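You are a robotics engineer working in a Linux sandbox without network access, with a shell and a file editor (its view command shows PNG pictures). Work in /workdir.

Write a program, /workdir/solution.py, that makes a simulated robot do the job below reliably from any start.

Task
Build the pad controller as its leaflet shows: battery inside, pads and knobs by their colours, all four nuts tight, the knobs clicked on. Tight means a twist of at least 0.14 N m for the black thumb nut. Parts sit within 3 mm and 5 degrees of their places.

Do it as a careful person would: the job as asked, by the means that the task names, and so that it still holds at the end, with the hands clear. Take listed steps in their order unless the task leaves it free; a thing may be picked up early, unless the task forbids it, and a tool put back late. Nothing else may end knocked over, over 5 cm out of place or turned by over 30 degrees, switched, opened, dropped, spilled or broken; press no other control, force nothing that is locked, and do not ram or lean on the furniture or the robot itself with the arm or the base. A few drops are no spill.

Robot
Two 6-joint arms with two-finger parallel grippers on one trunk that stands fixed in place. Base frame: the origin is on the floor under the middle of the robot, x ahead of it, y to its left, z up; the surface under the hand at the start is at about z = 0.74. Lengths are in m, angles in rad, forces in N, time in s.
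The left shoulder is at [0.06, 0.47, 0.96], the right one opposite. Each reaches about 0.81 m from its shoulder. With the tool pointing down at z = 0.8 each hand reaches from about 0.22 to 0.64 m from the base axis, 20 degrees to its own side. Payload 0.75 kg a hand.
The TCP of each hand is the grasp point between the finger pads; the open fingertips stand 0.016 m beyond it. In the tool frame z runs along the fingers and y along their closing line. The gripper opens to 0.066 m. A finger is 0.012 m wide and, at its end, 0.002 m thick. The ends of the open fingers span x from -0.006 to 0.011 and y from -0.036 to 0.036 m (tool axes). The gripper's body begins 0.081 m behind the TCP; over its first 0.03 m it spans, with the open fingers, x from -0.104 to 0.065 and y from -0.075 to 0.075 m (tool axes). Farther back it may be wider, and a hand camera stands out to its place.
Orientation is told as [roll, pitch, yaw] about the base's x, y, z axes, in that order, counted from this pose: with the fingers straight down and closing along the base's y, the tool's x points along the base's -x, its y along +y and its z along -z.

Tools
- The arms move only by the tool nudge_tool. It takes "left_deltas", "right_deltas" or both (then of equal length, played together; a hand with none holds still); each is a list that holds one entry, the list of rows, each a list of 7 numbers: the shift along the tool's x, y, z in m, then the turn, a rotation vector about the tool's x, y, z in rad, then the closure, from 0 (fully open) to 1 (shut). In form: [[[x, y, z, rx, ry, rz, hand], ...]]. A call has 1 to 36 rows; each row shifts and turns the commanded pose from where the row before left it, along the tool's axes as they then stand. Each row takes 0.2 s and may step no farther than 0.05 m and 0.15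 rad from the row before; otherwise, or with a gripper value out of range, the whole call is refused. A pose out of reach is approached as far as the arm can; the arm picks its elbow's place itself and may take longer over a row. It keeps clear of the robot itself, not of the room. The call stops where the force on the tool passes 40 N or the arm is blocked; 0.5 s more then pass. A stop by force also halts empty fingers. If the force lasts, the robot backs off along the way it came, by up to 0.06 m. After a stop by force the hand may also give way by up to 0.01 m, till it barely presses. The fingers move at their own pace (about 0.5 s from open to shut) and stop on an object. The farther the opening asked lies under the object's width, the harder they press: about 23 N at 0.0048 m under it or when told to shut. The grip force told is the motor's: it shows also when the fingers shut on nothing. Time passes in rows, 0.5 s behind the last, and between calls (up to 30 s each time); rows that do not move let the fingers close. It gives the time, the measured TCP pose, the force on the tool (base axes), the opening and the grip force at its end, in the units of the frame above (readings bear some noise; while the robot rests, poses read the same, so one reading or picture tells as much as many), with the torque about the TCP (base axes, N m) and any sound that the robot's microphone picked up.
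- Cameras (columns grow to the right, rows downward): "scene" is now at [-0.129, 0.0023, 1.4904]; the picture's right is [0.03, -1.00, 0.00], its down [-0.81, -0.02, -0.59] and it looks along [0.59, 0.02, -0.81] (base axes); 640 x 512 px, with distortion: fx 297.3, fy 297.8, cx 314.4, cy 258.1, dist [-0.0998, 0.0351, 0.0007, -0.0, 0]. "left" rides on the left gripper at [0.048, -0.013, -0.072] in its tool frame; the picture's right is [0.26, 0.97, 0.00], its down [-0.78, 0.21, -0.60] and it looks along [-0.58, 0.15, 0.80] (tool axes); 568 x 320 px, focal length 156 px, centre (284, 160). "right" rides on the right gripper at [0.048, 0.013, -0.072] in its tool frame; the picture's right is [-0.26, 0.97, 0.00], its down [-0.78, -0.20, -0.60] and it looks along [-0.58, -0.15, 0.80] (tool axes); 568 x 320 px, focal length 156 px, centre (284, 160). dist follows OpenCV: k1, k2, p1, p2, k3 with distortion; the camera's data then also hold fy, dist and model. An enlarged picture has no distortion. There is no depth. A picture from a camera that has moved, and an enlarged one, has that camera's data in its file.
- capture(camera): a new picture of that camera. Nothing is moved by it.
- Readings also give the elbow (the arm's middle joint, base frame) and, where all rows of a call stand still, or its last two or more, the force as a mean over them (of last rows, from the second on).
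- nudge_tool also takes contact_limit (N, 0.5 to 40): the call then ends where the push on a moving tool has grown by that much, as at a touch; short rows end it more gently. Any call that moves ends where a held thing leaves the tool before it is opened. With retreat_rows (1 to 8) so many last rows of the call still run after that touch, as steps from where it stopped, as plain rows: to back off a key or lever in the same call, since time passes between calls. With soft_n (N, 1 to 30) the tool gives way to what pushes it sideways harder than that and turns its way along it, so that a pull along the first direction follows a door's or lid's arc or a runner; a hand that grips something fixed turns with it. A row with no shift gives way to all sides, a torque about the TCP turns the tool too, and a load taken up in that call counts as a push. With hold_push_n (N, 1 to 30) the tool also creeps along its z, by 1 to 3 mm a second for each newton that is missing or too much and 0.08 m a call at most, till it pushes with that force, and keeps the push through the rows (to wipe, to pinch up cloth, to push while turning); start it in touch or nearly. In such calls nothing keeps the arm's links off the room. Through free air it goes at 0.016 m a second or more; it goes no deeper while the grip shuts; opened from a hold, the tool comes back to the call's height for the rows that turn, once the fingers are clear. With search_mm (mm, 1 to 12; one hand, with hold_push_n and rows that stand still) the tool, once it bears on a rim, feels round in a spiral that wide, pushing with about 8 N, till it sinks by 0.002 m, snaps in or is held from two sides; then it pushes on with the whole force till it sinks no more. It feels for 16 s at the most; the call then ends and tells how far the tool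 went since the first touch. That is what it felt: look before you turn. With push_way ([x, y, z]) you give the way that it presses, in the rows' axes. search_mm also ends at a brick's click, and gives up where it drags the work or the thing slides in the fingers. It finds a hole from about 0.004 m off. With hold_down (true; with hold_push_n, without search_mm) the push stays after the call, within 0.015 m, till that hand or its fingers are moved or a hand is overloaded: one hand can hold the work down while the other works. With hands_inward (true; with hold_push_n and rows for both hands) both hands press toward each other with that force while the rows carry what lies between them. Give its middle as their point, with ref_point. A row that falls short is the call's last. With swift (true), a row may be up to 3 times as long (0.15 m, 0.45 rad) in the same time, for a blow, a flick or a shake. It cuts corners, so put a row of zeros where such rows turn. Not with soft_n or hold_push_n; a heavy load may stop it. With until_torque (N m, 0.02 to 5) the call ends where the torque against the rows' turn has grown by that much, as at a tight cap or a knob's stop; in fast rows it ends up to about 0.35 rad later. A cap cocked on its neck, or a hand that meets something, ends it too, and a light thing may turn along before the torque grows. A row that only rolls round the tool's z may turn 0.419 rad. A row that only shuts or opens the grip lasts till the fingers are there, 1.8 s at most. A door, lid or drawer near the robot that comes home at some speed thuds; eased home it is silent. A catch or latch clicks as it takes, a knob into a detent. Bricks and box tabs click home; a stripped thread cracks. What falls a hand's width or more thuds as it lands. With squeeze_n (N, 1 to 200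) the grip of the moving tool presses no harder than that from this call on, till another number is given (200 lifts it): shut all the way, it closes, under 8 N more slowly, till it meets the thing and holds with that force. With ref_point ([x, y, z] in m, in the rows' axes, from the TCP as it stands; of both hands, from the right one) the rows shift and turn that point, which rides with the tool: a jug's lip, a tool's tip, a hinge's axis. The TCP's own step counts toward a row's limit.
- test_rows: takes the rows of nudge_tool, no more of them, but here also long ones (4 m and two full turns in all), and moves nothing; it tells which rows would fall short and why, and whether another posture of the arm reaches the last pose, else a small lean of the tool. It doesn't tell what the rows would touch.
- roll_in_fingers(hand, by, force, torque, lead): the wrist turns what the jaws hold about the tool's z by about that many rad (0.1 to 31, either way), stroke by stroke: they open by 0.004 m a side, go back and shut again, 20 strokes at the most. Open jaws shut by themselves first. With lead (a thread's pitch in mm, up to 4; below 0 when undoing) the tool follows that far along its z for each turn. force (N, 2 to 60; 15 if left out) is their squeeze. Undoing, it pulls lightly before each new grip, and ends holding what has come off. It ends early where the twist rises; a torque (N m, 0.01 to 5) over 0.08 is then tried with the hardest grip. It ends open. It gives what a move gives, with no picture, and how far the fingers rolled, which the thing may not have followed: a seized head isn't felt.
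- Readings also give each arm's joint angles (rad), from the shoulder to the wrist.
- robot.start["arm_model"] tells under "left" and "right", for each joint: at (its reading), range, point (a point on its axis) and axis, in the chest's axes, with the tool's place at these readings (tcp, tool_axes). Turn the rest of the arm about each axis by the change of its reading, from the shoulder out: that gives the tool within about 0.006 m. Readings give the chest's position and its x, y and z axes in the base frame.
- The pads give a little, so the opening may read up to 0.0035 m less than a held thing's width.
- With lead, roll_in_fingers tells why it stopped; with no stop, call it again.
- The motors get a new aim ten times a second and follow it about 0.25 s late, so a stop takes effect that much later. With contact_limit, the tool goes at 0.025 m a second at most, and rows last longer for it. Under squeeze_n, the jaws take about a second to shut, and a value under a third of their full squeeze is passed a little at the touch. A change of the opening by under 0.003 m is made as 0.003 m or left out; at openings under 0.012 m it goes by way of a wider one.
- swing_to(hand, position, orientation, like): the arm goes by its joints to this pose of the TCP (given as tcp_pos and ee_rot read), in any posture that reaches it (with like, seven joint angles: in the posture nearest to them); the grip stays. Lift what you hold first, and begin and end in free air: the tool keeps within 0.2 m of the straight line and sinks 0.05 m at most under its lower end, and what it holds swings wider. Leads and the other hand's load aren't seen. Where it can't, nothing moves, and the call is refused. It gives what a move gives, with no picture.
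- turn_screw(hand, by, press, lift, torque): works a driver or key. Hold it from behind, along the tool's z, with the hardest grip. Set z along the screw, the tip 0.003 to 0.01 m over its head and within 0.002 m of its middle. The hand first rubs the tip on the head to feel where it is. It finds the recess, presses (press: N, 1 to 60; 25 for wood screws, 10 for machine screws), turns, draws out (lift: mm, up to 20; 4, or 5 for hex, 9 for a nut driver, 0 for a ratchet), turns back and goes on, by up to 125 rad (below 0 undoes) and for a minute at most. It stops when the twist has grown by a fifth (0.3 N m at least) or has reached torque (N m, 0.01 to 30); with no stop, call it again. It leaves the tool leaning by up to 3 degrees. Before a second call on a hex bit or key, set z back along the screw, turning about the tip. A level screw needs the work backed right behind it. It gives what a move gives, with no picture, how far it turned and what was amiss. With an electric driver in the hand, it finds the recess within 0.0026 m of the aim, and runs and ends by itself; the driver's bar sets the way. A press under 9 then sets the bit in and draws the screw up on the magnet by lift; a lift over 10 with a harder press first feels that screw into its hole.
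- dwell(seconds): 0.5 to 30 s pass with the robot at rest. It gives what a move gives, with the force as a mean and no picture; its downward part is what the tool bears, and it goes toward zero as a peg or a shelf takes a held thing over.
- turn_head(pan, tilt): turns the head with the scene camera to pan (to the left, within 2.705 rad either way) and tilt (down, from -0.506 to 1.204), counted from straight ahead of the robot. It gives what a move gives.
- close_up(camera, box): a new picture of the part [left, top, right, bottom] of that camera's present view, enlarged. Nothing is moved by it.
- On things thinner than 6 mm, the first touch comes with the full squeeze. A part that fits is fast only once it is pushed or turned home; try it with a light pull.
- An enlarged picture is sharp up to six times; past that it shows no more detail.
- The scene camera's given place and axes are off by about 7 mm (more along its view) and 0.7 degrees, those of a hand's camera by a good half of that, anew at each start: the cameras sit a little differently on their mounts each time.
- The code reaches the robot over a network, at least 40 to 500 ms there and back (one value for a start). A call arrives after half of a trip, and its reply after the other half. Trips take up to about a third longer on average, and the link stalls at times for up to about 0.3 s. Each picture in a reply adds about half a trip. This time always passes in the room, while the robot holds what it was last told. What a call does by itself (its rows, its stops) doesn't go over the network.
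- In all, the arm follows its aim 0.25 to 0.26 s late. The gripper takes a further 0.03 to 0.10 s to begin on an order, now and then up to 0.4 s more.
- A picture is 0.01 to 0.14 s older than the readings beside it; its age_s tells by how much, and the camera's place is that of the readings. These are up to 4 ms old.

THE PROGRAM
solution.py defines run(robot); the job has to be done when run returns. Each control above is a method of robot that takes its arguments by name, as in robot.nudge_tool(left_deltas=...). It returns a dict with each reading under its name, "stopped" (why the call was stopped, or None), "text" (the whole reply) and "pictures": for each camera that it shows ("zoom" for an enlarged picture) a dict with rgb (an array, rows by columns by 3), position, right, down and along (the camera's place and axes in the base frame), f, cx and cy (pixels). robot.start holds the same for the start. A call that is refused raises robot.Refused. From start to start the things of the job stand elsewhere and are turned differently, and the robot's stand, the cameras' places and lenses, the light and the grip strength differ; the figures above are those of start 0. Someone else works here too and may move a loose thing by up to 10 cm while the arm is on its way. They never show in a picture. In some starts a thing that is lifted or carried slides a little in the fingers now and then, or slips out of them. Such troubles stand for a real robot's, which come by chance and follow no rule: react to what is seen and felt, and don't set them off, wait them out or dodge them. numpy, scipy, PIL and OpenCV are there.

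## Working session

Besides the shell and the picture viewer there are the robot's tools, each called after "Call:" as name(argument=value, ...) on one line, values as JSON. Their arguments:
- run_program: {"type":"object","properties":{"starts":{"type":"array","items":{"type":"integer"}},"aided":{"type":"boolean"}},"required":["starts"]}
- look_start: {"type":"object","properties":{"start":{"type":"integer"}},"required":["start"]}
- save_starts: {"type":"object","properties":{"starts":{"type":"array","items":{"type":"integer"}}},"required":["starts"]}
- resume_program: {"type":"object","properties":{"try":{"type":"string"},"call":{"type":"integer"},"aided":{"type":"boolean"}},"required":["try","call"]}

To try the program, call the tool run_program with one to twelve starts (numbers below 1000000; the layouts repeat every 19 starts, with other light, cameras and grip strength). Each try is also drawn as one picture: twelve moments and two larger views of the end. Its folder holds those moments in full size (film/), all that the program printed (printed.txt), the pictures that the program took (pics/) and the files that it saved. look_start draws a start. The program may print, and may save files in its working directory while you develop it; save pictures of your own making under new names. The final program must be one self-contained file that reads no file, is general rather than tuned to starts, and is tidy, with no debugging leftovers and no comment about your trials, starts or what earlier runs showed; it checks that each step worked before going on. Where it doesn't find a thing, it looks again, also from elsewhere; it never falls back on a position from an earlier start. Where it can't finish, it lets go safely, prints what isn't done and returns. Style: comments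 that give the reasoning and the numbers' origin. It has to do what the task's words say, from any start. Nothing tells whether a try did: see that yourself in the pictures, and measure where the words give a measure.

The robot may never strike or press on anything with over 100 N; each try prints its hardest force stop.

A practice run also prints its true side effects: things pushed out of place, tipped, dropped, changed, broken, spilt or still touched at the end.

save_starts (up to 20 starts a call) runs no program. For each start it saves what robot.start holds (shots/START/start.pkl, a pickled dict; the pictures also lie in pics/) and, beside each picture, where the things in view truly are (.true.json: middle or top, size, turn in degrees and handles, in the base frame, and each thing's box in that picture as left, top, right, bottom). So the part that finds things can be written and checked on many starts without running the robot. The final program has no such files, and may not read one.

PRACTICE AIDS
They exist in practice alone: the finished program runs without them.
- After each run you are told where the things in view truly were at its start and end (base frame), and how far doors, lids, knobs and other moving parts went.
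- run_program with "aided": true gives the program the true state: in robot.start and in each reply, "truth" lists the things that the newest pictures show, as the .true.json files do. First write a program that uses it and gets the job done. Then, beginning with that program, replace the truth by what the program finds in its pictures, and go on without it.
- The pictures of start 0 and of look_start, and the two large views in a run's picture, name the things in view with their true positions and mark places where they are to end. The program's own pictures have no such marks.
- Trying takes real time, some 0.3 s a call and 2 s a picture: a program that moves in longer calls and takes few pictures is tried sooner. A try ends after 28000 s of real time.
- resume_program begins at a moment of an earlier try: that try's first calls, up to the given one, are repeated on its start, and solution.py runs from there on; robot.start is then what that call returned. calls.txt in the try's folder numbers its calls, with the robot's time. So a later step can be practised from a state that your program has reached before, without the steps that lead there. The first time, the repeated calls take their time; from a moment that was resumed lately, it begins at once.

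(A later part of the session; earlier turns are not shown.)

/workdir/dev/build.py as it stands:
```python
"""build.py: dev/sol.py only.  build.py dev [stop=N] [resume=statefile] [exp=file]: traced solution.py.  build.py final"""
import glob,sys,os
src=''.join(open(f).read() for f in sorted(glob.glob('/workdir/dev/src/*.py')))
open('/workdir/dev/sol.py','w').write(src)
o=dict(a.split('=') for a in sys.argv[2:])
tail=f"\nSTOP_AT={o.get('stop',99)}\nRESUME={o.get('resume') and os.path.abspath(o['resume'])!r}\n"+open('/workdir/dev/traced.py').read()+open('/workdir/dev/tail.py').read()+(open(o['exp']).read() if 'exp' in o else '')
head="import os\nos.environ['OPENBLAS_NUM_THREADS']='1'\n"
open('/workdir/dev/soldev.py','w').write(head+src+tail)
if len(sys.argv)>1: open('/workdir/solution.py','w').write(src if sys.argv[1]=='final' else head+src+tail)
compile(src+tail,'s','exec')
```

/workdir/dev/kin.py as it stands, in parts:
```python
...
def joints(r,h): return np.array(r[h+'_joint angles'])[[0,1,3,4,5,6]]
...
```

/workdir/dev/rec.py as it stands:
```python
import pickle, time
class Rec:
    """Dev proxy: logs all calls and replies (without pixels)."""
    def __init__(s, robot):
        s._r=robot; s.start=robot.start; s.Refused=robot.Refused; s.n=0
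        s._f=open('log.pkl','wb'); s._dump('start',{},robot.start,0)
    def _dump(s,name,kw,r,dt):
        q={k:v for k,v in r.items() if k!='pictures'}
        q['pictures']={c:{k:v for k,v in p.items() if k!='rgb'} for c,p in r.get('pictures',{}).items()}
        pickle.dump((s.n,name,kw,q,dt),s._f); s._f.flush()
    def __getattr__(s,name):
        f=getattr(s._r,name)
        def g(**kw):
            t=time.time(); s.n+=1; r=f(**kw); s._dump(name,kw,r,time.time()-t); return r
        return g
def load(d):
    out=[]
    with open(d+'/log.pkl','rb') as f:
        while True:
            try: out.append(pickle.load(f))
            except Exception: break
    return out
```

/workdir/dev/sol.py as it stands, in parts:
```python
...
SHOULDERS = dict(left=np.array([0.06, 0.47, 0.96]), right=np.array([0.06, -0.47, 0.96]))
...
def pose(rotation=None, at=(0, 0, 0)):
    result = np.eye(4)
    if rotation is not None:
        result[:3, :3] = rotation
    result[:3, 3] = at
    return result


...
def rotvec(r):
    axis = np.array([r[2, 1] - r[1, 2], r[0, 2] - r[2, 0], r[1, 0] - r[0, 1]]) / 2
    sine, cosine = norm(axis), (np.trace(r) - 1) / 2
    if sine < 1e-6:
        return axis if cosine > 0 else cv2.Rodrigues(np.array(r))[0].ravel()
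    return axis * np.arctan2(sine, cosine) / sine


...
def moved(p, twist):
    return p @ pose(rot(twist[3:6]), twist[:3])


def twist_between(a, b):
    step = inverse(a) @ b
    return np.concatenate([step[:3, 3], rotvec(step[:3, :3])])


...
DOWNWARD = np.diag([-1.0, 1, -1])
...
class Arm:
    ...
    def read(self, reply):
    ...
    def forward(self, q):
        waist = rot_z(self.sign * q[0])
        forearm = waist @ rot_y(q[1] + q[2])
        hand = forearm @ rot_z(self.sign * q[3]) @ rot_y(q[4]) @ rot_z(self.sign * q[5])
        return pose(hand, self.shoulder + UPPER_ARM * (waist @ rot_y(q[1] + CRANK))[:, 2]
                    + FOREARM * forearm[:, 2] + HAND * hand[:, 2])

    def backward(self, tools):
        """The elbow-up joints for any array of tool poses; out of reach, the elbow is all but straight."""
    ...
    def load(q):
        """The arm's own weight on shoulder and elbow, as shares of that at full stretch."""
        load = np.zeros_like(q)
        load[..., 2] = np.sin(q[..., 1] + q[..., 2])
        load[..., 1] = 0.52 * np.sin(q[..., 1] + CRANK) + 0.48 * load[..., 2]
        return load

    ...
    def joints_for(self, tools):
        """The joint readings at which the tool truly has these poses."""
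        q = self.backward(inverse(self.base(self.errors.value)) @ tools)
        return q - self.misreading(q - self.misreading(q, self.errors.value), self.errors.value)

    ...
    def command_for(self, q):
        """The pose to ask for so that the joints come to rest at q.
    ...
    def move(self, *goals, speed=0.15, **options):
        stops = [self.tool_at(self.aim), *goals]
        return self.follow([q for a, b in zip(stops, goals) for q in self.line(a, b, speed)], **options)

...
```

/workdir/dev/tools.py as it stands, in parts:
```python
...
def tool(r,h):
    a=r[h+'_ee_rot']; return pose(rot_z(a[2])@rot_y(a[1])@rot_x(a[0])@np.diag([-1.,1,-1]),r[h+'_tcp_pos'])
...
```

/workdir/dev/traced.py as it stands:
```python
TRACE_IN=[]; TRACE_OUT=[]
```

```bash
cd /workdir && cat > dev/joints.py <<'E'
"""joints.py: reconstruct commanded joints from the rows (needs the logs from call 1 on)"""
import sys,pickle; sys.path.insert(0,'/workdir/dev')
from tools import *
class R: pass
def arms(start):
    r=R(); r.start=pickle.load(open(f'/workdir/shots/{start}/start.pkl','rb')); return {s:Arm(r,s) for s in SHOULDERS},r.start
def series(dirs,start):
    A,st=arms(start); L={}
    for d in dirs:
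        l=load(d); L={k:v for k,v in L.items() if k<l[0][0]}; L.update({x[0]:x for x in l})
    C={s:tool(st,s) for s in A}; out=[]
    for n in sorted(L):
        _,name,kw,r,_=L[n]
        for s in A:
            if name=='nudge_tool' and s+'_deltas' in kw:
                path=[]
                for row in kw[s+'_deltas'][0]: C[s]=moved(C[s],np.array(row[:6])); path.append(A[s].backward(C[s]))
                out.append((n,s,np.array(path),A[s].backward(tool(r,s)),r))
    return A,out
if __name__=='__main__':
    A,out=series(sys.argv[4:],int(sys.argv[1])); last={}
    for n,s,p,q,r in out:
        if int(sys.argv[2])<=n<=int(sys.argv[3]): print(n,s[0],len(p),'dcmd',((p[-1]-last[s][0])*1e3).round(1),'dq',((q-last[s][1])*1e3).round(1),'cmd-q',((p[-1]-q)*1e3).round(1))
        last[s]=(p[-1],q)
E
python dev/joints.py 0 160 177 runs/010_start0 runs/011_start0; python dev/joints.py 0 196 212 runs/010_start0 runs/011_start0;  python dev/joints.py 0 297 315 runs/010_start0 runs/011_start0
```

```text
160 r 36 dcmd [  559.8   214.4  -493.   -301.5   155.5 -2286. ] dq [  555.7   188.7  -492.9  -313.1   157.7 -2270.2] cmd-q [-1.4  7.7 -2.8 -5.5 -8.3 -3.5]
161 r 13 dcmd [ 148.   275.8 -411.6 -108.1  152.2 -958.4] dq [ 146.9  281.4 -433.4 -110.9  163.1 -967.8] cmd-q [ -0.4   2.1  19.   -2.7 -19.3   5.8]
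164 r 2 dcmd [   4.   -69.7   94.8  -24.1 -115.7   43.4] dq [   5.2  -34.6   90.   -29.3 -114.1   52.8] cmd-q [ -1.5 -33.   23.7   2.5 -20.8  -3.5]
165 r 1 dcmd [ -5.2  14.6   6.    9.9  -7.9 -13.3] dq [ -2.2  -2.4  20.4   7.7 -23.4 -13.3] cmd-q [ -4.5 -16.    9.2   4.7  -5.3  -3.5]
166 r 1 dcmd [  4.5  20.7 -26.9  -7.7  21.7   9.5] dq [  0.8   2.4 -18.4  -6.   22.9  11.4] cmd-q [-0.9  2.3  0.8  3.  -6.5 -5.4]
167 r 1 dcmd [  0.8   0.9  17.5   8.4 -14.1 -11.4] dq [  0.4   0.6   4.6   8.4  -9.  -11.3] cmd-q [ -0.4   2.6  13.8   3.  -11.6  -5.5]
168 r 1 dcmd [ -0.8   0.1  -0.3 -10.2   7.3   9.4] dq [ 0.7  1.4  0.7 -4.7  6.5 -0.1] cmd-q [ -1.9   1.2  12.8  -2.5 -10.8   4.1]
169 r 1 dcmd [ -4.  -27.8  -5.6  -0.4 -11.3   4.9] dq [-3.  -0.7  0.5  0.5 -9.   6.4] cmd-q [ -2.9 -25.9   6.7  -3.5 -13.    2.7]
170 r 1 dcmd [ 5.8 -6.1 -8.2 -0.8 10.4 -5.9] dq [ 3.1 -1.4 -0.2 -6.5 -0.6 -0.5] cmd-q [ -0.2 -30.7  -1.4   2.2  -1.9  -2.7]
171 r 1 dcmd [-4.3 14.  -1.  10.5  4.5 -1.3] dq [ 0.4 -1.  -3.2 10.4  7.7 -1.1] cmd-q [ -5.  -15.6   0.8   2.3  -5.1  -2.9]
172 r 1 dcmd [ -3.5  22.2  15.3 -10.4 -12.3   2.7] dq [-5.   2.4  0.2 -2.2 -3.8 -1.4] cmd-q [ -3.4   4.3  16.   -6.  -13.6   1.2]
173 r 1 dcmd [ 0.   4.9  0.5 -0.8 -5.2  4. ] dq [-0.1  6.1  1.2 -0.7 -7.5 -0.5] cmd-q [ -3.3   3.1  15.3  -6.  -11.4   5.6]
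174 r 1 dcmd [ 0.   4.9  0.4 -0.8 -5.2  1.3] dq [ 0.7  4.2  0.3 -0.7 -4.3  1.8] cmd-q [ -4.    3.7  15.5  -6.1 -12.3   5.1]
175 r 1 dcmd [ 0.   4.9  0.3 -0.8 -5.2  1.3] dq [-0.2  4.1  1.7 -0.7 -5.9  0.1] cmd-q [ -3.7   4.6  14.   -6.2 -11.6   6.2]
176 r 1 dcmd [ 0.   5.   0.2 -0.8 -5.1  1.3] dq [-0.1  1.2 -0.9 -1.3 -2.9  0.7] cmd-q [ -3.6   8.4  15.2  -5.6 -13.8   6.8]
177 r 1 dcmd [0. 0. 0. 0. 0. 0.] dq [-0.2 -0.8 -0.4 -3.   4.7 -1.6] cmd-q [ -3.4   9.1  15.5  -2.7 -18.5   8.4]
196 l 4 dcmd [ 19.4  77.1 -45.4 -24.9 -18.1 137.5] dq [ 19.5  74.1 -51.7 -28.6 -15.3 148.3] cmd-q [  3.5  -1.   18.1  -4.1 -11.7   0.5]
199 l 1 dcmd [  1.1  11.7 -18.4  -7.7  -6.7  -0.9] dq [  0.2  16.5 -13.7 -10.5  -3.2  -0.6] cmd-q [  4.3  -5.8  13.4  -1.3 -15.2   0.2]
200 l 1 dcmd [  0.6 -38.1  22.2   8.1  -2.3   0.5] dq [ 2.3 -6.6 17.9  1.8 -8.  -1.1] cmd-q [  2.6 -37.2  17.7   5.1  -9.5   1.9]
201 l 1 dcmd [ -7.   36.  -22.1   0.8  10.8   1.7] dq [ -1.9   0.8 -13.9   5.3   9.5  -0.7] cmd-q [-2.6 -2.1  9.5  0.6 -8.3  4.4]
202 l 1 dcmd [  0.8   5.7  21.8 -10.1 -17.1   4.4] dq [ -1.3   7.    7.7  -5.4 -10.8   4. ] cmd-q [ -0.6  -3.4  23.6  -4.1 -14.5   4.8]
203 l 1 dcmd [  6.2 -36.2   0.1   1.9   0.2   0.3] dq [ 0.1  3.  -3.7  2.3  6.4 -2. ] cmd-q [  5.6 -42.6  27.4  -4.5 -20.7   7.1]
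204 l 1 dcmd [ 1.3 -4.7  3.8 -3.1 -6.4  2.5] dq [  3.7 -10.6   9.9  -5.6 -10.4   3.7] cmd-q [  3.2 -36.8  21.3  -2.  -16.7   5.9]
205 l 1 dcmd [ -7.7  40.2 -20.6   8.7  10.4  -4.8] dq [-1.1  1.5 -9.2  1.6  0.9  4.1] cmd-q [-3.4  1.9 10.   5.1 -7.2 -3.1]
206 l 1 dcmd [-1.3  4.5 17.4  2.1  3.2 -6.5] dq [-2.5  9.2  4.8  8.5  7.9 -8.5] cmd-q [ -2.2  -2.8  22.6  -1.4 -11.9  -1.2]
207 l 1 dcmd [  5.4 -40.3 -14.2 -11.2 -12.1   8.1] dq [ -0.2 -10.8  -0.1  -8.1 -19.3   1.5] cmd-q [  3.4 -32.2   8.5  -4.4  -4.8   5.5]
208 l 1 dcmd [ 2.6 39.2  0.6  6.8 19.7  2.1] dq [ 3.7  5.9  2.7 -1.4 18.8  8.4] cmd-q [ 2.3  1.1  6.4  3.7 -3.8 -0.8]
209 l 1 dcmd [ -7.7   5.5  -1.    1.9 -19.1  -8.3] dq [ -3.6   8.2  -6.2   6.4  -5.8 -11.5] cmd-q [ -1.8  -1.7  11.7  -0.7 -17.2   2.4]
210 l 1 dcmd [ 0.   4.  16.5 -3.1 -5.6  6.7] dq [ 0.6  4.4  2.5  1.8 -7.3  2.2] cmd-q [ -2.4  -2.   25.7  -5.6 -15.4   6.8]
211 l 1 dcmd [ 0.   3.9  2.  -3.1 -5.6  2.1] dq [-0.3  5.4  2.  -0.6 -5.6  0.6] cmd-q [ -2.1  -3.5  25.6  -8.1 -15.5   8.3]
212 l 1 dcmd [ 0.   4.   1.8 -1.2 -5.5  2.1] dq [ 0.5  6.8 -4.7 -0.1  0.5  1.1] cmd-q [ -2.6  -6.3  32.2  -9.2 -21.5   9.3]
297 l 9 dcmd [ 130.4  301.5 -604.    17.1  323.7  202.1] dq [ 130.3  275.8 -611.9   12.   327.2  201.4] cmd-q [ 1.6  5.8  5.9  6.1 -3.1 -3. ]
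300 l 1 dcmd [ -8.1  10.8 -26.4  -7.5  -7.8   9.4] dq [ -4.   12.2 -24.1  -3.    2.1   8.7] cmd-q [ -2.6   4.5   3.6   1.5 -12.9  -2.2]
301 l 1 dcmd [  5.3 -29.   25.7   2.3  -9.5   0.3] dq [ -0.5  -1.   17.4  -1.4 -14.7   0.6] cmd-q [  3.3 -23.6  11.9   5.2  -7.7  -2.5]
302 l 1 dcmd [  2.9  -5.8 -19.6   5.3  11.5  -0.6] dq [-0.1 -4.7 -6.9 10.6  7.2 -1. ] cmd-q [  6.2 -24.7  -0.8   0.   -3.3  -2.1]
303 l 1 dcmd [  1.7  37.6  13.2 -13.9  -9.    1.5] dq [  4.8   4.9  -0.9 -14.7  -4.7  -0.1] cmd-q [ 3.1  8.  13.3  0.8 -7.6 -0.5]
304 l 1 dcmd [-8.4  3.9  6.2 10.8 -3.7  0.9] dq [-3.7  3.4  9.6  8.5 -5.3  0.8] cmd-q [-1.5  8.5  9.8  3.1 -6.  -0.4]
305 l 1 dcmd [  3.3   0.4 -19.7  -7.4   7.9   0.1] dq [-0.4  5.6 -7.4 -5.2  2.3  3.3] cmd-q [ 2.2  3.3 -2.4  0.9 -0.3 -3.5]
306 l 1 dcmd [  4.  -38.1  15.4   8.   -3.2  -7.9] dq [ 1.9 -8.7  3.3  5.1 -2.3 -4. ] cmd-q [  4.3 -26.1   9.7   3.7  -1.2  -7.4]
307 l 1 dcmd [ -3.   36.4 -14.6  -7.6   4.2   3.5] dq [ 0.1  3.9 -3.4 -9.5  4.5  1.3] cmd-q [ 1.2  6.5 -1.5  5.6 -1.5 -5.2]
308 l 1 dcmd [-3.3 -6.1 15.3 12.1 -9.3 -1.8] dq [ 0.2  2.2 -4.1  8.   3.2 -0.6] cmd-q [ -2.4  -1.8  18.    9.8 -14.   -6.5]
309 l 1 dcmd [ -1.7 -29.7   6.1  -3.4  -6.1   0.6] dq [ -2.9  -4.3  17.8   5.3 -16.3  -4.2] cmd-q [ -1.1 -27.2   6.2   1.1  -3.8  -1.7]
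310 l 1 dcmd [  7.4  34.6 -25.4  -8.4  16.4   7.4] dq [  0.4   0.6 -14.1  -5.2  10.3   1.8] cmd-q [ 5.8  6.8 -5.  -2.2  2.3  3.9]
311 l 1 dcmd [ 1.5  3.  17.2 -0.9 -9.2  2.6] dq [ 2.6 -0.4  5.1 -1.9 -5.7  3.4] cmd-q [ 4.7 10.2  7.1 -1.2 -1.3  3.1]
312 l 1 dcmd [ 0.   3.9  1.4  0.  -5.2 -0.1] dq [-0.4  5.3  1.9 -0.9 -4.1  0.2] cmd-q [ 5.1  8.7  6.6 -0.3 -2.4  2.8]
313 l 1 dcmd [ 0.   3.9  1.3  0.  -5.2 -0.1] dq [ 1.6  2.8  1.5 -2.1 -3.   4.5] cmd-q [ 3.5  9.8  6.3  1.9 -4.6 -1.8]
314 l 1 dcmd [ 0.   4.   1.2  0.  -5.1 -0.1] dq [-0.1  1.3 -2.3  0.   0.9 -0.2] cmd-q [  3.6  12.4   9.8   1.9 -10.6  -1.7]
315 l 1 dcmd [0. 0. 0. 0. 0. 0.] dq [ 0.   5.5 -0.5 -3.  -4.2  3.3] cmd-q [ 3.6  7.  10.3  4.9 -6.4 -5.1]
```

```bash
cd /workdir && cat > /tmp/j.py <<'E'
import sys; sys.path.insert(0,'/workdir/dev')
from joints import *
A,out=series(['runs/010_start0','runs/011_start0'],0)
D=[];P=[]
for n,s,p,q,r in out:
    j=np.delete(np.array(r[s+'_joint angles']),2)
    D.append((q-j)*1e3); P.append(twist_between(A[s].forward(j),tool(r,s))*1e3)
    if 200<=n<=212 or 300<=n<=312: print(n,s,'cmd-j',((p[-1]-j)*1e3).round(1),'q-j',D[-1].round(1), r[s+'_joint angles'][:2],r[s+'_ee_rot'],r[s+'_tcp_pos'])
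print(np.mean(D,0),np.std(D,0)); print(np.mean(P,0),np.std(P,0))
E
python /tmp/j.py
```

```text
200 left cmd-j [  2.7 -36.2  16.8   4.7  -9.6   2.1] q-j [ 0.1  1.  -0.9 -0.3 -0.1  0.2] [1.152, 1.004] [0.052, -0.382, -0.064] [0.3697, -0.0521, 0.8184]
201 left cmd-j [-2.3 -1.3  6.7  0.6 -5.8  3.8] q-j [ 0.3  0.8 -2.8 -0.   2.4 -0.5] [1.15, 1.005] [0.046, -0.38, -0.056] [0.3706, -0.0531, 0.8218]
202 left cmd-j [  0.5  -4.6  24.5  -4.6 -15.9   4.2] q-j [ 1.  -1.2  0.9 -0.4 -1.4 -0.5] [1.148, 1.014] [0.051, -0.382, -0.058] [0.3716, -0.0518, 0.8157]
203 left cmd-j [  6.7 -40.8  24.5  -4.7 -17.7   8.5] q-j [ 1.1  1.8 -2.9 -0.2  3.   1.4] [1.148, 1.014] [0.056, -0.378, -0.059] [0.371, -0.0512, 0.8148]
204 left cmd-j [  2.  -38.5  23.4  -2.8 -17.1   7. ] q-j [-1.2 -1.8  2.1 -0.8 -0.4  1.1] [1.154, 1.007] [0.047, -0.387, -0.061] [0.3702, -0.0531, 0.8186]
205 left cmd-j [-3.7  1.6 11.8  4.9 -7.7 -0.8] q-j [-0.2 -0.3  1.8 -0.2 -0.4  2.2] [1.152, 1.007] [0.038, -0.389, -0.052] [0.3713, -0.0546, 0.8205]
206 left cmd-j [ -0.9  -4.9  25.2  -2.1 -13.5  -0.4] q-j [ 1.3 -2.1  2.6 -0.7 -1.5  0.8] [1.148, 1.018] [0.058, -0.372, -0.06] [0.3697, -0.0505, 0.8127]
207 left cmd-j [  4.5 -32.1   8.   -4.2  -4.6   5.7] q-j [ 1.1  0.1 -0.5  0.2  0.2  0.2] [1.148, 1.005] [0.033, -0.391, -0.058] [0.3729, -0.0551, 0.8202]
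208 left cmd-j [ 3.1  0.1  8.6  2.6 -5.8  0.8] q-j [ 0.8 -1.   2.2 -1.1 -2.   1.6] [1.152, 1.012] [0.056, -0.382, -0.056] [0.3695, -0.0512, 0.8155]
209 left cmd-j [ -0.6  -1.5  12.7  -2.5 -18.    3.5] q-j [ 1.2  0.2  1.  -1.8 -0.8  1.1] [1.148, 1.019] [0.054, -0.377, -0.063] [0.3708, -0.0519, 0.8122]
210 left cmd-j [ -0.6  -3.5  27.2  -5.6 -16.5  10.2] q-j [ 1.8 -1.5  1.5  0.  -1.1  3.3] [1.148, 1.025] [0.052, -0.375, -0.063] [0.3701, -0.0524, 0.8088]
211 left cmd-j [ -2.6  -5.5  29.2  -8.7 -19.1   8.3] q-j [-0.5 -2.   3.5 -0.6 -3.6 -0. ] [1.15, 1.031] [0.054, -0.374, -0.065] [0.3701, -0.0521, 0.805]
212 left cmd-j [ -2.6  -5.5  31.   -9.9 -20.6  10.4] q-j [-0.   0.8 -1.2 -0.6  0.9  1.1] [1.15, 1.035] [0.056, -0.373, -0.065] [0.3699, -0.0523, 0.8024]
300 left cmd-j [ -2.8   6.    0.2   2.9 -10.8  -3. ] q-j [-0.2  1.5 -3.3  1.3  2.1 -0.8] [1.04, 0.913] [-0.019, 0.036, 3.098] [0.3506, -0.0088, 0.8035]
301 left cmd-j [  2.5 -23.1   9.9   6.2  -6.3  -2.7] q-j [-0.7  0.5 -2.   1.   1.4 -0.2] [1.04, 0.913] [-0.021, 0.036, 3.098] [0.35, -0.0068, 0.7991]
302 left cmd-j [  5.4 -24.9   1.4   1.5  -3.7  -3.4] q-j [-0.8 -0.2  2.2  1.5 -0.4 -1.2] [1.04, 0.909] [-0.012, 0.03, 3.101] [0.349, -0.0089, 0.8036]
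303 left cmd-j [ 3.1  6.7 12.6  1.6 -7.7 -1.8] q-j [-0.  -1.3 -0.7  0.8 -0.1 -1.3] [1.044, 0.915] [-0.019, 0.042, 3.091] [0.3493, -0.0093, 0.8012]
304 left cmd-j [-1.3  9.7  8.7  3.4 -4.4 -0.9] q-j [ 0.3  1.2 -1.1  0.4  1.6 -0.5] [1.04, 0.916] [-0.021, 0.031, 3.098] [0.3485, -0.007, 0.7965]
305 left cmd-j [ 2.   3.  -2.9  1.   0.5 -2.8] q-j [-0.2 -0.2 -0.5  0.1  0.9  0.7] [1.04, 0.923] [-0.024, 0.035, 3.1] [0.35, -0.0071, 0.7955]
306 left cmd-j [  3.9 -27.1  11.5   6.   -2.7  -6.7] q-j [-0.3 -0.9  1.8  2.3 -1.4  0.7] [1.042, 0.915] [-0.015, 0.035, 3.096] [0.3487, -0.0089, 0.7994]
307 left cmd-j [ 0.9  6.4 -2.1  7.4 -0.5 -5.2] q-j [-0.2 -0.1 -0.7  1.7  1.   0. ] [1.042, 0.918] [-0.024, 0.04, 3.094] [0.35, -0.0076, 0.7983]
308 left cmd-j [-2.4  0.3 13.2 10.5 -9.7 -7. ] q-j [-0.   2.1 -4.8  0.7  4.3 -0.6] [1.042, 0.918] [-0.021, 0.033, 3.096] [0.3487, -0.0086, 0.7982]
309 left cmd-j [ -0.1 -27.4   5.3   0.1  -3.8   0.5] q-j [ 1.1 -0.2 -1.  -1.   0.   2.2] [1.038, 0.916] [-0.016, 0.03, 3.096] [0.3485, -0.0071, 0.7955]
310 left cmd-j [ 5.3  7.2 -6.2 -1.4  3.6  4.9] q-j [-0.5  0.4 -1.1  0.8  1.3  1. ] [1.04, 0.916] [-0.016, 0.036, 3.096] [0.3502, -0.0085, 0.7992]
311 left cmd-j [ 4.8 10.2  8.1 -0.3 -1.6  3.5] q-j [ 0.1 -0.   1.   1.  -0.3  0.4] [1.042, 0.916] [-0.016, 0.038, 3.096] [0.3491, -0.0088, 0.798]
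312 left cmd-j [ 4.8  8.1  5.4  0.8 -1.9  1.4] q-j [-0.3 -0.7 -1.1  1.1  0.6 -1.4] [1.042, 0.922] [-0.019, 0.037, 3.096] [0.3491, -0.0081, 0.7945]
[-0.01 -0.09 -0.07  0.06  0.12  0.66] [0.66 0.98 1.6  1.13 1.58 1.23]
[-0.06 -0.02 -0.07  0.   -0.82 -0.14] [0.31 0.29 0.36 1.04 0.97 1.3 ]
```

```bash
cd /workdir && mkdir -p dev/exp && cat > dev/exp/ramp.py <<'E'

def _run(robot):
    arm=Arm(robot,'left'); out=[]
    def go(q,tag,extra=0):
        global C
        T=arm.forward(q); rows=[[*twist_between(C,T).tolist(),0]]+[[0]*7]*extra; C=T
        r=arm.read(robot.nudge_tool(left_deltas=[rows])); out.append((tag,q.copy(),arm.joints.copy(),np.delete(r['left_joint angles'],2)))
    global C
    rng=np.random.default_rng(0)
    for reach in (0.56,0.45):
        goal=pose(DOWNWARD,arm.shoulder+[reach*.6,-reach*.8,-0.12]); q=arm.joints_for(goal)
        arm.move(goal); C=arm.command_for(q); q=arm.backward(C)
        for j,step,n in ((2,.003,12),(4,.002,8),(0,.0015,8)):
            for s in (1,-1):
                for k in range(n): q[j]+=s*step; go(q,f'{reach} j{j}')
        for k in range(4): go(q,f'{reach} zero')
        q0=q.copy()
        for extra in (0,3):
            for k in range(30): go(q0+rng.normal(size=6)*[5,18,12,5,7,5]*1e-3,f'{reach} rnd{extra}',extra)
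        go(q0,'back'); arm.aim=arm.joints
    pickle.dump(out,open('out.pkl','wb'))
E
python dev/build.py dev exp=dev/exp/ramp.py
```

```text
(no output)
```

Call:
run_program(starts=[0], aided=true)

```text
start 0: the program ran to its end; ended at 228 s after 244 calls; force stops 0; side effects: none; picture: runs/012_start0/film.png
truly, at the start (base frame, m): pad controller case middle [0.54, -0.005, 0.765], turned -90.0 degrees; block battery middle [0.42, 0.005, 0.748], turned 113.0 degrees; green circuit board middle [0.477, 0.258, 0.768], turned 37.0 degrees; yellow drum pad middle [0.422, 0.118, 0.747], turned 8.0 degrees; green drum pad middle [0.318, 0.308, 0.747], turned -93.0 degrees; blue drum pad middle [0.287, 0.108, 0.747], turned -78.0 degrees; red drum pad middle [0.314, 0.25, 0.747], turned 108.0 degrees; green drum pad middle [0.35, 0.114, 0.747], turned 85.0 degrees; white face plate middle [0.574, -0.271, 0.759], turned -91.0 degrees; black thumb nut middle [0.393, -0.054, 0.747], turned 16.0 degrees; black thumb nut middle [0.381, -0.11, 0.747], turned 36.0 degrees; black thumb nut middle [0.359, -0.188, 0.747], turned -59.0 degrees; black thumb nut middle [0.457, -0.303, 0.747], turned 77.0 degrees; small orange knob middle [0.321, 0.018, 0.748], turned 103.0 degrees; small black knob middle [0.397, -0.24, 0.748], turned -150.0 degrees; small purple knob middle [0.286, -0.158, 0.748], turned 51.0 degrees
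truly, at the end (base frame, m): pad controller case middle [0.54, -0.005, 0.765], turned -90.0 degrees; block battery middle [0.42, 0.005, 0.748], turned 113.0 degrees; green circuit board middle [0.477, 0.258, 0.768], turned 37.0 degrees; yellow drum pad middle [0.422, 0.118, 0.747], turned 8.0 degrees; green drum pad middle [0.318, 0.308, 0.747], turned -93.0 degrees; blue drum pad middle [0.287, 0.108, 0.747], turned -78.0 degrees; red drum pad middle [0.314, 0.25, 0.747], turned 108.0 degrees; green drum pad middle [0.35, 0.114, 0.747], turned 85.0 degrees; white face plate middle [0.574, -0.271, 0.759], turned -91.0 degrees; black thumb nut middle [0.393, -0.054, 0.747], turned 16.0 degrees; black thumb nut middle [0.381, -0.11, 0.747], turned 36.0 degrees; black thumb nut middle [0.359, -0.188, 0.747], turned -59.0 degrees; black thumb nut middle [0.457, -0.303, 0.747], turned 77.0 degrees; small orange knob middle [0.321, 0.018, 0.748], turned 103.0 degrees; small black knob middle [0.397, -0.24, 0.748], turned -150.0 degrees; small purple knob middle [0.286, -0.158, 0.748], turned 51.0 degrees
calls 244 pics 0 real 140 cpu 1
```

```bash
cd /workdir && python - <<'E'
import pickle,numpy as np
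np.set_printoptions(precision=0,suppress=True,linewidth=200)
o=pickle.load(open('runs/012_start0/out.pkl','rb'))
c0=o[0][1];j0=o[0][3]
for t,c,q,j in o[:64]: print(t,((c-c0)*1e3).round().astype(int),((j-j0)*1e3).round().astype(int),((q-j0)*1e3).round().astype(int))
E
```

```text
0.56 j2 [0 0 0 0 0 0] [0 0 0 0 0 0] [-1  0  0  1  0  0]
0.56 j2 [0 0 3 0 0 0] [ 0  3 -1  0 -4  2] [ 0  3 -2  0 -3  1]
0.56 j2 [0 0 6 0 0 0] [ 0  5 -3  0 -2  2] [ 0  5 -4 -1 -2  4]
0.56 j2 [0 0 9 0 0 0] [ 0  5  0  0 -6  2] [ 0  5  3 -1 -7  4]
0.56 j2 [ 0  0 12  0  0  0] [ 0  7  0  0 -4  4] [ 1  6  1 -2 -5  4]
0.56 j2 [ 0  0 15  0  0  0] [ 0  7  6  0 -6  4] [ 0  6  5  0 -5  4]
0.56 j2 [ 0  0 18  0  0  0] [ 2  7  6  0 -6  5] [ 1  7  3 -1 -2  7]
0.56 j2 [ 0  0 21  0  0  0] [ 2  7 13  0 -6  5] [ 1  7 10 -1 -3  6]
0.56 j2 [ 0  0 24  0  0  0] [ 2  7 14  0 -4  7] [ 2  7 13 -1 -4  9]
0.56 j2 [ 0  0 27  0  0  0] [ 2  7 14  0 -4  7] [ 2  7 15 -1 -5  9]
0.56 j2 [ 0  0 30  0  0  0] [ 2  7 20  0 -6  5] [ 2  6 19 -1 -6  8]
0.56 j2 [ 0  0 33  0  0  0] [ 2  7 20  0 -2  5] [ 2  6 20 -1 -2  8]
0.56 j2 [ 0  0 30  0  0  0] [ 2  7 20  0 -2  7] [ 2  6 20 -1 -3  8]
0.56 j2 [ 0  0 27  0  0  0] [ 2  7 16  0  3  7] [ 2  7 15 -1  4  7]
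0.56 j2 [ 0  0 24  0  0  0] [ 2 10  9 -2  8  7] [ 2 10  8 -1  9  7]
0.56 j2 [ 0  0 21  0  0  0] [ 2 10  7 -2 -2  7] [ 3  9 10 -1 -4  8]
0.56 j2 [ 0  0 18  0  0  0] [ 2 10  7 -2 -2  7] [ 3  9 10 -1 -4  8]
0.56 j2 [ 0  0 15  0  0  0] [ 2 10  7 -2 -2  7] [ 2  9  9 -1 -3  7]
0.56 j2 [ 0  0 12  0  0  0] [ 2 12 -3  0  7  7] [ 2 13 -7 -1  9  7]
0.56 j2 [0 0 9 0 0 0] [ 2 12 -3  0  0  7] [ 2  9  0 -2 -3  9]
0.56 j2 [0 0 6 0 0 0] [ 2 12 -3  0 -2  7] [ 2 10 -2 -1 -4  9]
0.56 j2 [0 0 3 0 0 0] [ 2 12 -5  0  0  7] [ 3 10 -1 -2 -3  9]
0.56 j2 [0 0 0 0 0 0] [  2  12 -12   0   5   7] [  3  12 -13  -1   6   9]
0.56 j2 [ 0  0 -3  0  0  0] [  2  12 -12   0   0   7] [  2  12 -13   0   0   8]
0.56 j4 [ 0  0 -3  0  2  0] [  2  12 -12   0   0   7] [  2  12 -13   0  -1   8]
0.56 j4 [ 0  0 -3  0  4  0] [  2  12 -12   0   0   7] [  3  11 -12   0  -1   9]
0.56 j4 [ 0  0 -3  0  6  0] [  2  12 -13   0   0   7] [  3  11 -12   0  -1   9]
0.56 j4 [ 0  0 -3  0  8  0] [ 2 12 -6  0  0  7] [ 2 11 -5  0 -2  8]
0.56 j4 [ 0  0 -3  0 10  0] [ 2 12 -8  2  5  7] [ 3 12 -8  0  6  7]
0.56 j4 [ 0  0 -3  0 12  0] [ 2 12 -8  2  5  7] [ 3 12 -8  0  6  7]
0.56 j4 [ 0  0 -3  0 14  0] [ 2 12 -8  2  7  7] [ 2 11 -6  1  3  7]
0.56 j4 [ 0  0 -3  0 16  0] [ 2 12 -8  2  7  7] [ 2 11 -6  1  4  7]
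0.56 j4 [ 0  0 -3  0 14  0] [ 2 12 -8  2  7  7] [ 2 11 -7  1  4  7]
0.56 j4 [ 0  0 -3  0 12  0] [ 2 12 -8  2  7  7] [ 2 11 -7  1  4  7]
0.56 j4 [ 0  0 -3  0 10  0] [ 2 12 -8  2  7  7] [ 2 11 -7  1  4  7]
0.56 j4 [ 0  0 -3  0  8  0] [  2  12 -10   2   7   7] [ 2 11 -8  1  5  7]
0.56 j4 [ 0  0 -3  0  6  0] [  2  12 -15   2  10   7] [  2  13 -17   2  11   8]
0.56 j4 [ 0  0 -3  0  4  0] [  2  12 -15   2  10   7] [  2  13 -17   2  11   8]
0.56 j4 [ 0  0 -3  0  2  0] [  2  12 -12   2   0   7] [  2  12 -11   1  -1   7]
0.56 j4 [ 0  0 -3  0  0  0] [  2  12 -12   2   0   7] [  2  11 -10   1  -2   7]
0.56 j0 [ 1  0 -3  0  0  0] [  2  12 -12   2   0   7] [  2  11 -11   1  -1   7]
0.56 j0 [ 3  0 -3  0  0  0] [  5  12 -13   0   0   7] [  5  13 -14  -1   1   9]
0.56 j0 [ 4  0 -3  0  0  0] [  5  12 -13   0   0   7] [  6  13 -15  -1   1   8]
0.56 j0 [ 6  0 -3  0  0  0] [  5  12 -13   0   0   7] [  6  13 -13  -1   0   8]
0.56 j0 [ 7  0 -3  0  0  0] [  7  12 -13   0   0   7] [  7  12 -11   0  -2   7]
0.56 j0 [ 9  0 -3  0  0  0] [ 10  12 -13   0   0   7] [ 10  12 -11   0  -2   8]
0.56 j0 [10  0 -3  0  0  0] [ 12  14 -13   0   0   9] [ 11  12 -12   0  -2   9]
0.56 j0 [12  0 -3  0  0  0] [ 12  14 -13   0   5   4] [ 12  12 -11   0   3   5]
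0.56 j0 [10  0 -3  0  0  0] [ 12  14 -15   0   7   4] [ 12  12 -13   0   4   5]
0.56 j0 [ 9  0 -3  0  0  0] [ 12  14 -13   0   0   4] [ 12  13 -13   0  -1   5]
0.56 j0 [ 7  0 -3  0  0  0] [ 12  12 -12   0  -2   4] [ 12  12 -10   0  -4   5]
0.56 j0 [ 6  0 -3  0  0  0] [ 12  12 -12   0  -2   4] [ 12  12 -10   0  -4   5]
0.56 j0 [ 4  0 -3  0  0  0] [ 12  12 -10   0  -4   4] [ 12  13 -10   0  -5   5]
0.56 j0 [ 3  0 -3  0  0  0] [  8  12 -10   0  -4   2] [  9  13 -11   0  -4   2]
0.56 j0 [ 1  0 -3  0  0  0] [  7  14 -15   2   5   2] [  6  12 -13   1   3   3]
0.56 j0 [ 0  0 -3  0  0  0] [  5  14 -15   2   5   2] [  5  12 -14   1   3   2]
0.56 zero [ 0  0 -3  0  0  0] [  5  14 -15   2   5   2] [  4  12 -14   1   4   3]
0.56 zero [ 0  0 -3  0  0  0] [  5  14 -17   2   5   2] [  4  13 -15   1   4   3]
0.56 zero [ 0  0 -3  0  0  0] [  5  14 -17   2   5   2] [  4  13 -15   1   4   3]
0.56 zero [ 0  0 -3  0  0  0] [  5  14 -17   2   5   2] [  4  13 -15   1   4   3]
0.56 rnd0 [ 1 -2  5  1 -4  2] [  5  14 -17   2   5   2] [  4  13 -16   1   5   3]
0.56 rnd0 [  7  17 -11  -6  -4   0] [  5  17 -15  -2  -6   4] [  5  15 -13  -2  -9   3]
0.56 rnd0 [-12  -4 -18  -4  -4  -2] [ -7  17 -17  -3  -6   2] [ -6  15 -13  -6 -10   4]
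0.56 rnd0 [ 2 19 -5  7 -5  2] [  2  28 -19   7  -2   2] [  1  26 -17   7  -4   3]
```

```bash
cd /workdir && cat > /tmp/k.py <<'E'
import sys; sys.path.insert(0,'/workdir/dev')
from joints import *
from scipy.optimize import least_squares
A,st=arms(0); a=A['left']
o=pickle.load(open('runs/012_start0/out.pkl','rb'))
for reach in ('0.56','0.45'):
  for tag in ('rnd0','rnd3','j'):
    I=[i for i,x in enumerate(o) if x[0].startswith(reach+' '+tag) and i and o[i-1][0].startswith(reach)]
    c=np.array([o[i][1] for i in I]); q=np.array([o[i][3] for i in I]); p=np.array([o[i-1][3] for i in I])
    def pred(x): return np.clip(p,c+x[:6]-abs(x[6:]),c+x[:6]+abs(x[6:]))
    x=least_squares(lambda x:(pred(x)-q).ravel(),np.r_[(q-c).mean(0),.003,.016,.007,.003,.003,.003]).x
    r=q-pred(x); T=np.array([np.r_[a.forward(u)[:3,3]-a.forward(v)[:3,3],rotvec(a.forward(u)[:3,:3]@a.forward(v)[:3,:3].T)] for u,v in zip(q,pred(x))])
    Rr=np.array([[.6,-.8,0],[.8,.6,0],[0,0,1]]); T=np.c_[T[:,:3]@Rr.T,T[:,3:]@Rr.T]
    print(reach,tag,'off',(x[:6]*1e3).round(1),'w',abs(x[6:]*1e3).round(1),'res',(r.std(0)*1e3).round(1),'tip rad/tan/z',(T.std(0)*1e3).round(2))
    if tag!='j' and reach=='0.56': print((np.c_[c+x[:6]-p,r][:14]*1e3).round().astype(int))
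E
python /tmp/k.py
```

```text
0.56 rnd0 off [-0.7 29.2  6.9  1.9  0.7  0.1] w [ 3.  16.6  5.5  2.   2.3  3. ] res [0.9 2.4 4.4 2.  4.1 1.6] tip rad/tan/z [0.72 0.55 1.01 1.9  3.63 2.09]
[[ -2   4  10  -1  -8   5   0   0  -5   0   6  -2]
 [  4  23  -6  -8  -9   3  -1  -4   2   2  -5   2]
 [-14  -1 -14  -1   3  -1  -1   0   7  -1  -1  -2]
 [ 11  22   1  10   2   4   1   5  -2   2   4  -1]
 [  5  -6  -4 -11   0   4   1   0   0  -5  -2   1]
 [ -8 -11   3  10   6   2   3   0   2  -4  -4   0]
 [ -4 -10  12  11  -4   8   0  -2   5  -1  -7   0]
 [  7   8  -6  -6  24   5   1   0  -6   1   3   3]
 [  4  18   2  -8 -11  -6  -1   1   0   4   0   3]
 [-11   0   3   4 -11 -13  -1   0   2   1   1   0]
 [  2 -29  17  -5   7  -1   0   1  -2  -2  -3   0]
 [ 12  27  -6  -9   3   4   1  -4   5   0  -5   0]
 [ -1 -15   4   3   2   4   0   2  -2  -1   4  -1]
 [ -5  30 -14   6   0  -6   1  -4   7   2  -4   0]]
0.56 rnd3 off [-0.4 27.9  7.9  0.7 -0.2 -0.7] w [ 2.4 16.1  5.4  1.8  2.2  1.2] res [1.2 1.5 4.1 1.6 4.  2.4] tip rad/tan/z [0.65 0.55 0.99 1.54 3.05 1.82]
[[ -6 -24  18  -9   6   4   3  -2   6  -3  -8   0]
 [ -7  30  -4   0  -1  -8  -1   0  -1   1   2   1]
 [  6 -10 -11  10   2   1   1   0  -1   1   0   2]
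 [ -7   2  -9 -11   0   5  -1   0   1   2   0  -2]
 [  5 -17   4  -7   8   7  -2   1   0   0   0  -3]
 [  1  33  -8   7   4   0   0   2  -2   0   2   0]
 [  1 -38  -5  15   1 -13   1  -1   0  -3  -2   3]
 [ -4   7   0  -4  11   5  -2   0   0   1   3   0]
 [  0 -23  -3 -17   0  10   0   2   0   1   0  -2]
 [ -4 -21 -16   0 -30 -11  -1   0   0   2   7  -1]
 [ 11  -1  26   0  25   7   1   0  -2  -2   2   3]
 [ -7  51  -7  -2 -11  -3   0  -2   2   0  -5  -1]
 [  5 -44   6   9  -3   1   2  -2   6  -2  -4   1]
 [ -9  44 -19  -3  -1  -3  -1  -3   8   1  -7  -1]]
0.56 j off [ 0.1 19.5  8.9  1.8 -1.8 36.1] w [ 2.7 16.   7.   3.   4.2 38.3] res [0.5 0.8 3.  0.6 2.9 0.9] tip rad/tan/z [0.59 0.29 0.79 0.58 2.47 0.97]
0.45 rnd0 off [-7.5  8.3 10.7  0.8 11.9 -4.3] w [ 3.3 14.2  6.5  2.   2.6  3.7] res [1.1 1.6 2.7 1.4 3.  2.2] tip rad/tan/z [0.71 0.48 0.75 1.19 2.89 2.46]
0.45 rnd3 off [-8.2  9.1  7.6  1.  14.4 -4.3] w [ 3.  12.9  4.5  1.5  2.4  2.1] res [1.  1.7 2.6 1.9 2.7 2.7] tip rad/tan/z [0.73 0.42 0.59 1.61 2.85 2.6 ]
0.45 j off [-7.4 11.9 10.2 -0.1 14.5 -4.5] w [ 4.  44.5  4.2  1.8  6.8  4.1] res [0.4 0.5 1.4 1.3 2.1 1.6] tip rad/tan/z [0.56 0.27 0.47 1.09 2.2  1.36]
```

```bash
cd /workdir
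python dev/show.py runs/011_start0 2 900 9- 9 10 12- 12 16-
```

```text
(no output)
```

View /tmp/a.png

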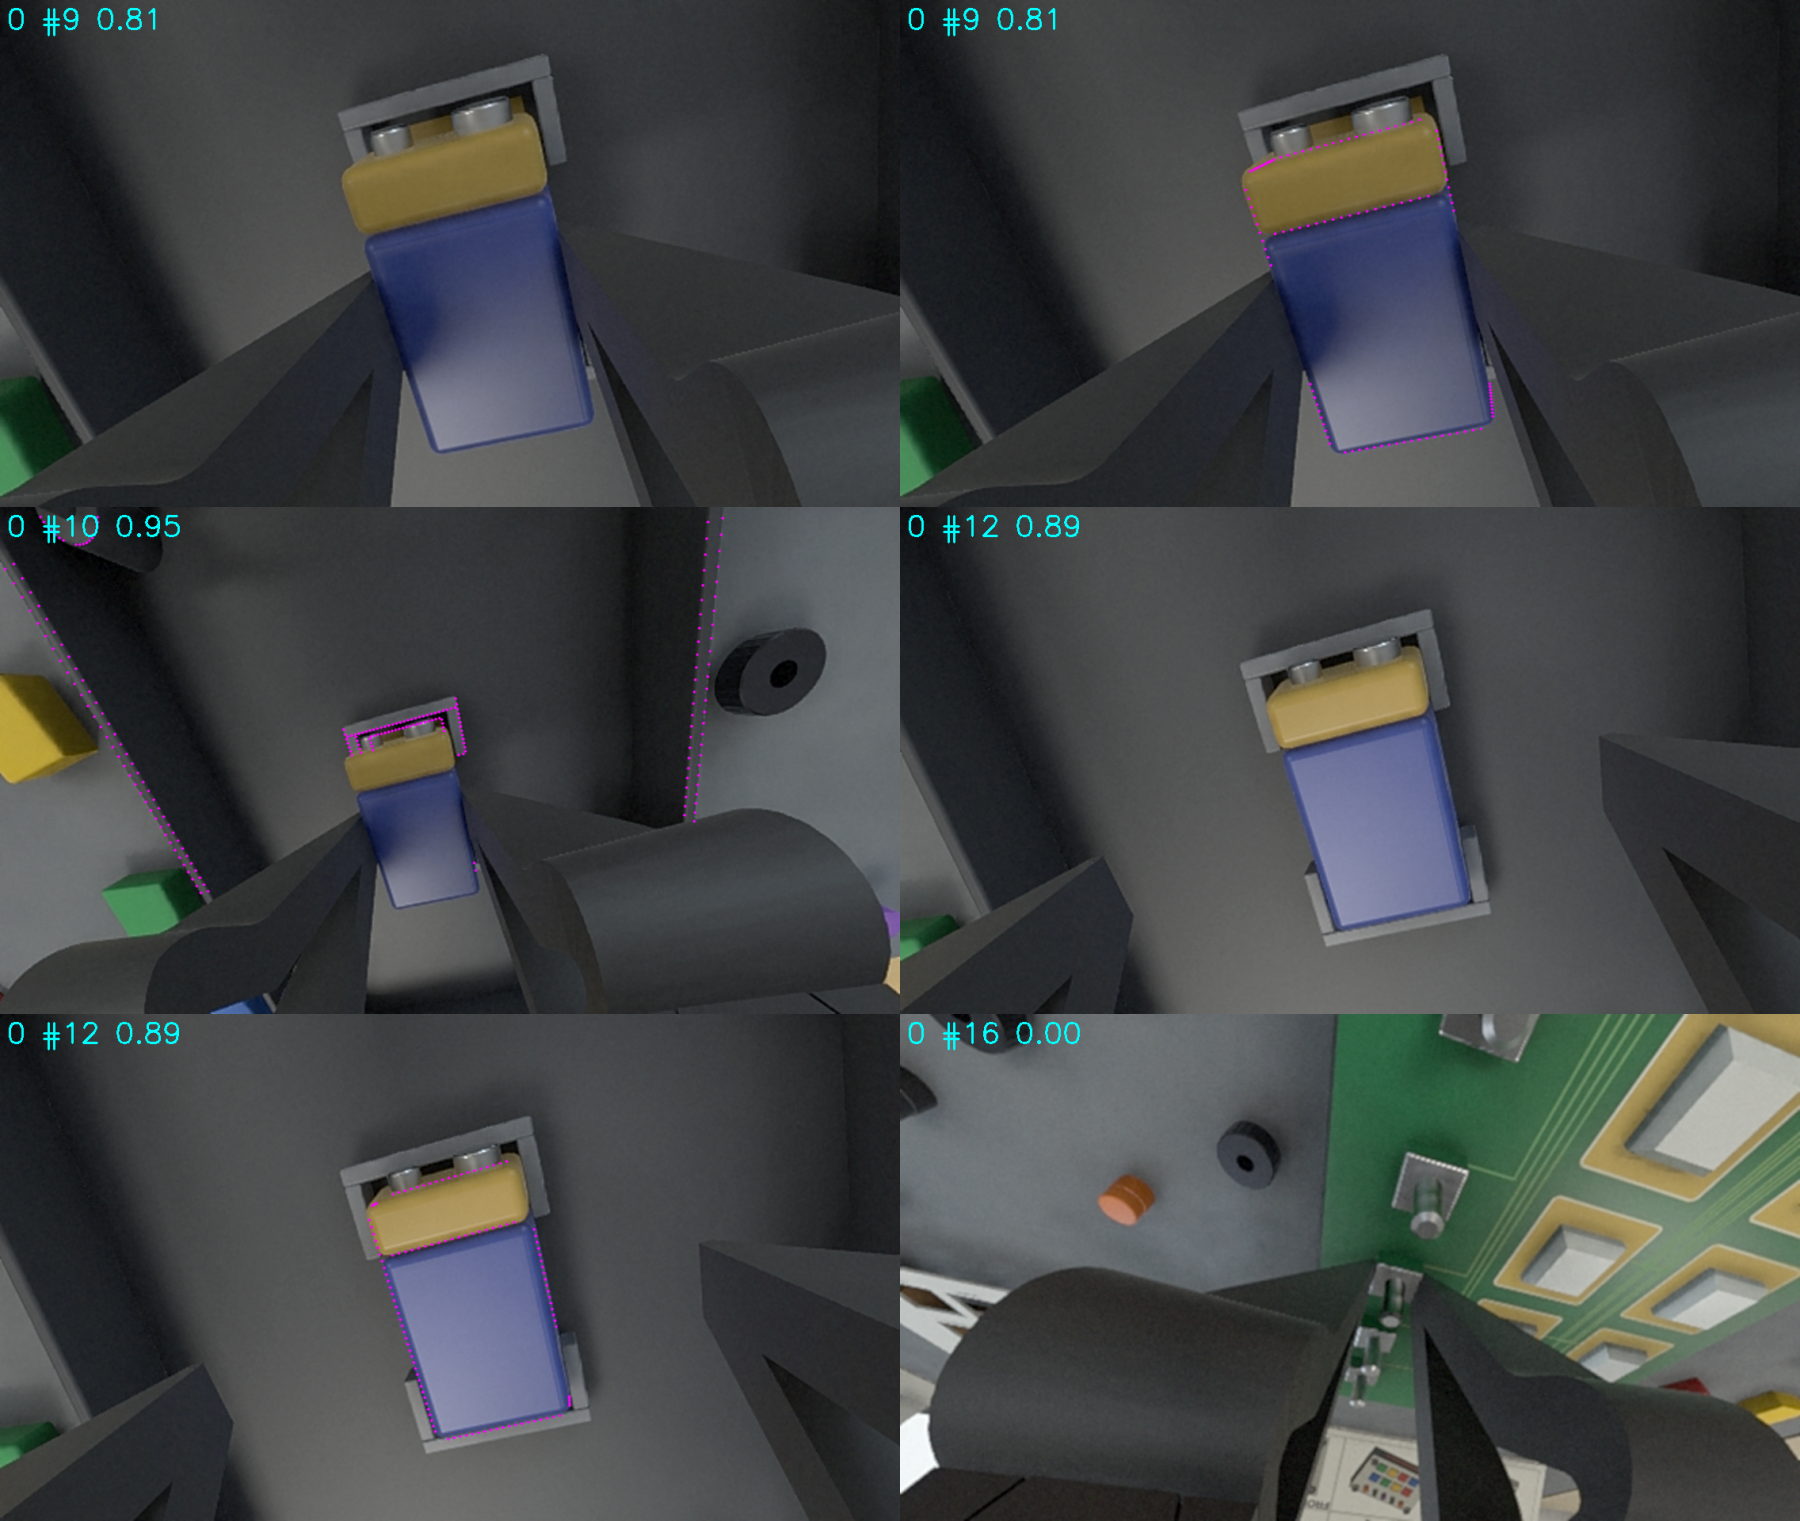

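```bash
cd /workdir && ls runs/011_start0; python dev/build.py dev resume=runs/011_start0/state_0319_slot5.pkl
```

```text
calls.txt
film
film.png
fits.pkl
log.pkl
pics
printed.txt
solution.py
state_0145_slot0.pkl
state_0151_slot0.pkl
state_0181_slot1.pkl
state_0228_slot2.pkl
state_0256_slot3.pkl
state_0282_slot4.pkl
state_0319_slot5.pkl
trace.txt
```

Call:
resume_program(try="011_start0", call=319, aided=true)

```text
start 0: the program ran to its end; ended at 519 s after 129 calls; force stops 0; side effects: none; picture: runs/013_start0/film.png
truly, at the start (base frame, m): pad controller case middle [0.54, -0.005, 0.765], turned -90.0 degrees; block battery middle [0.42, 0.005, 0.748], turned 113.0 degrees; green circuit board middle [0.477, 0.258, 0.768], turned 37.0 degrees; yellow drum pad middle [0.422, 0.118, 0.747], turned 8.0 degrees; green drum pad middle [0.318, 0.308, 0.747], turned -93.0 degrees; blue drum pad middle [0.287, 0.108, 0.747], turned -78.0 degrees; red drum pad middle [0.314, 0.25, 0.747], turned 108.0 degrees; green drum pad middle [0.35, 0.114, 0.747], turned 85.0 degrees; white face plate middle [0.574, -0.271, 0.759], turned -91.0 degrees; black thumb nut middle [0.393, -0.054, 0.747], turned 16.0 degrees; black thumb nut middle [0.381, -0.11, 0.747], turned 36.0 degrees; black thumb nut middle [0.359, -0.188, 0.747], turned -59.0 degrees; black thumb nut middle [0.457, -0.303, 0.747], turned 77.0 degrees; small orange knob middle [0.321, 0.018, 0.748], turned 103.0 degrees; small black knob middle [0.397, -0.24, 0.748], turned -150.0 degrees; small purple knob middle [0.286, -0.158, 0.748], turned 51.0 degrees
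truly, at the end (base frame, m): pad controller case middle [0.369, -0.006, 0.765], turned -180.0 degrees; green circuit board middle [0.37, -0.005, 0.779], turned -180.0 degrees; red drum pad middle [0.424, -0.007, 0.777], turned -180.0 degrees; yellow drum pad middle [0.388, -0.007, 0.777], turned -1.0 degrees; green drum pad middle [0.318, 0.308, 0.747], turned -93.0 degrees; blue drum pad middle [0.424, 0.038, 0.777], turned -90.0 degrees; blue drum pad middle [0.316, -0.007, 0.777], turned -90.0 degrees; red drum pad middle [0.388, 0.037, 0.777], turned -179.0 degrees; yellow drum pad middle [0.352, 0.037, 0.777], turned -89.0 degrees; green drum pad middle [0.352, -0.007, 0.777], turned 89.0 degrees; white face plate middle [0.574, -0.271, 0.759], turned -91.0 degrees; black thumb nut middle [0.318, 0.171, 0.747], turned 106.0 degrees; black thumb nut middle [0.381, -0.11, 0.747], turned 36.0 degrees; black thumb nut middle [0.359, -0.188, 0.747], turned -59.0 degrees; black thumb nut middle [0.457, -0.303, 0.747], turned 77.0 degrees; small orange knob middle [0.419, -0.168, 0.748], turned 73.0 degrees
Trying again, as the yellow pad sits 6.1 mm off its place.
Trying again, as no yellow pad is to be seen.
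calls 448 pics 34 real 131 cpu 8
```

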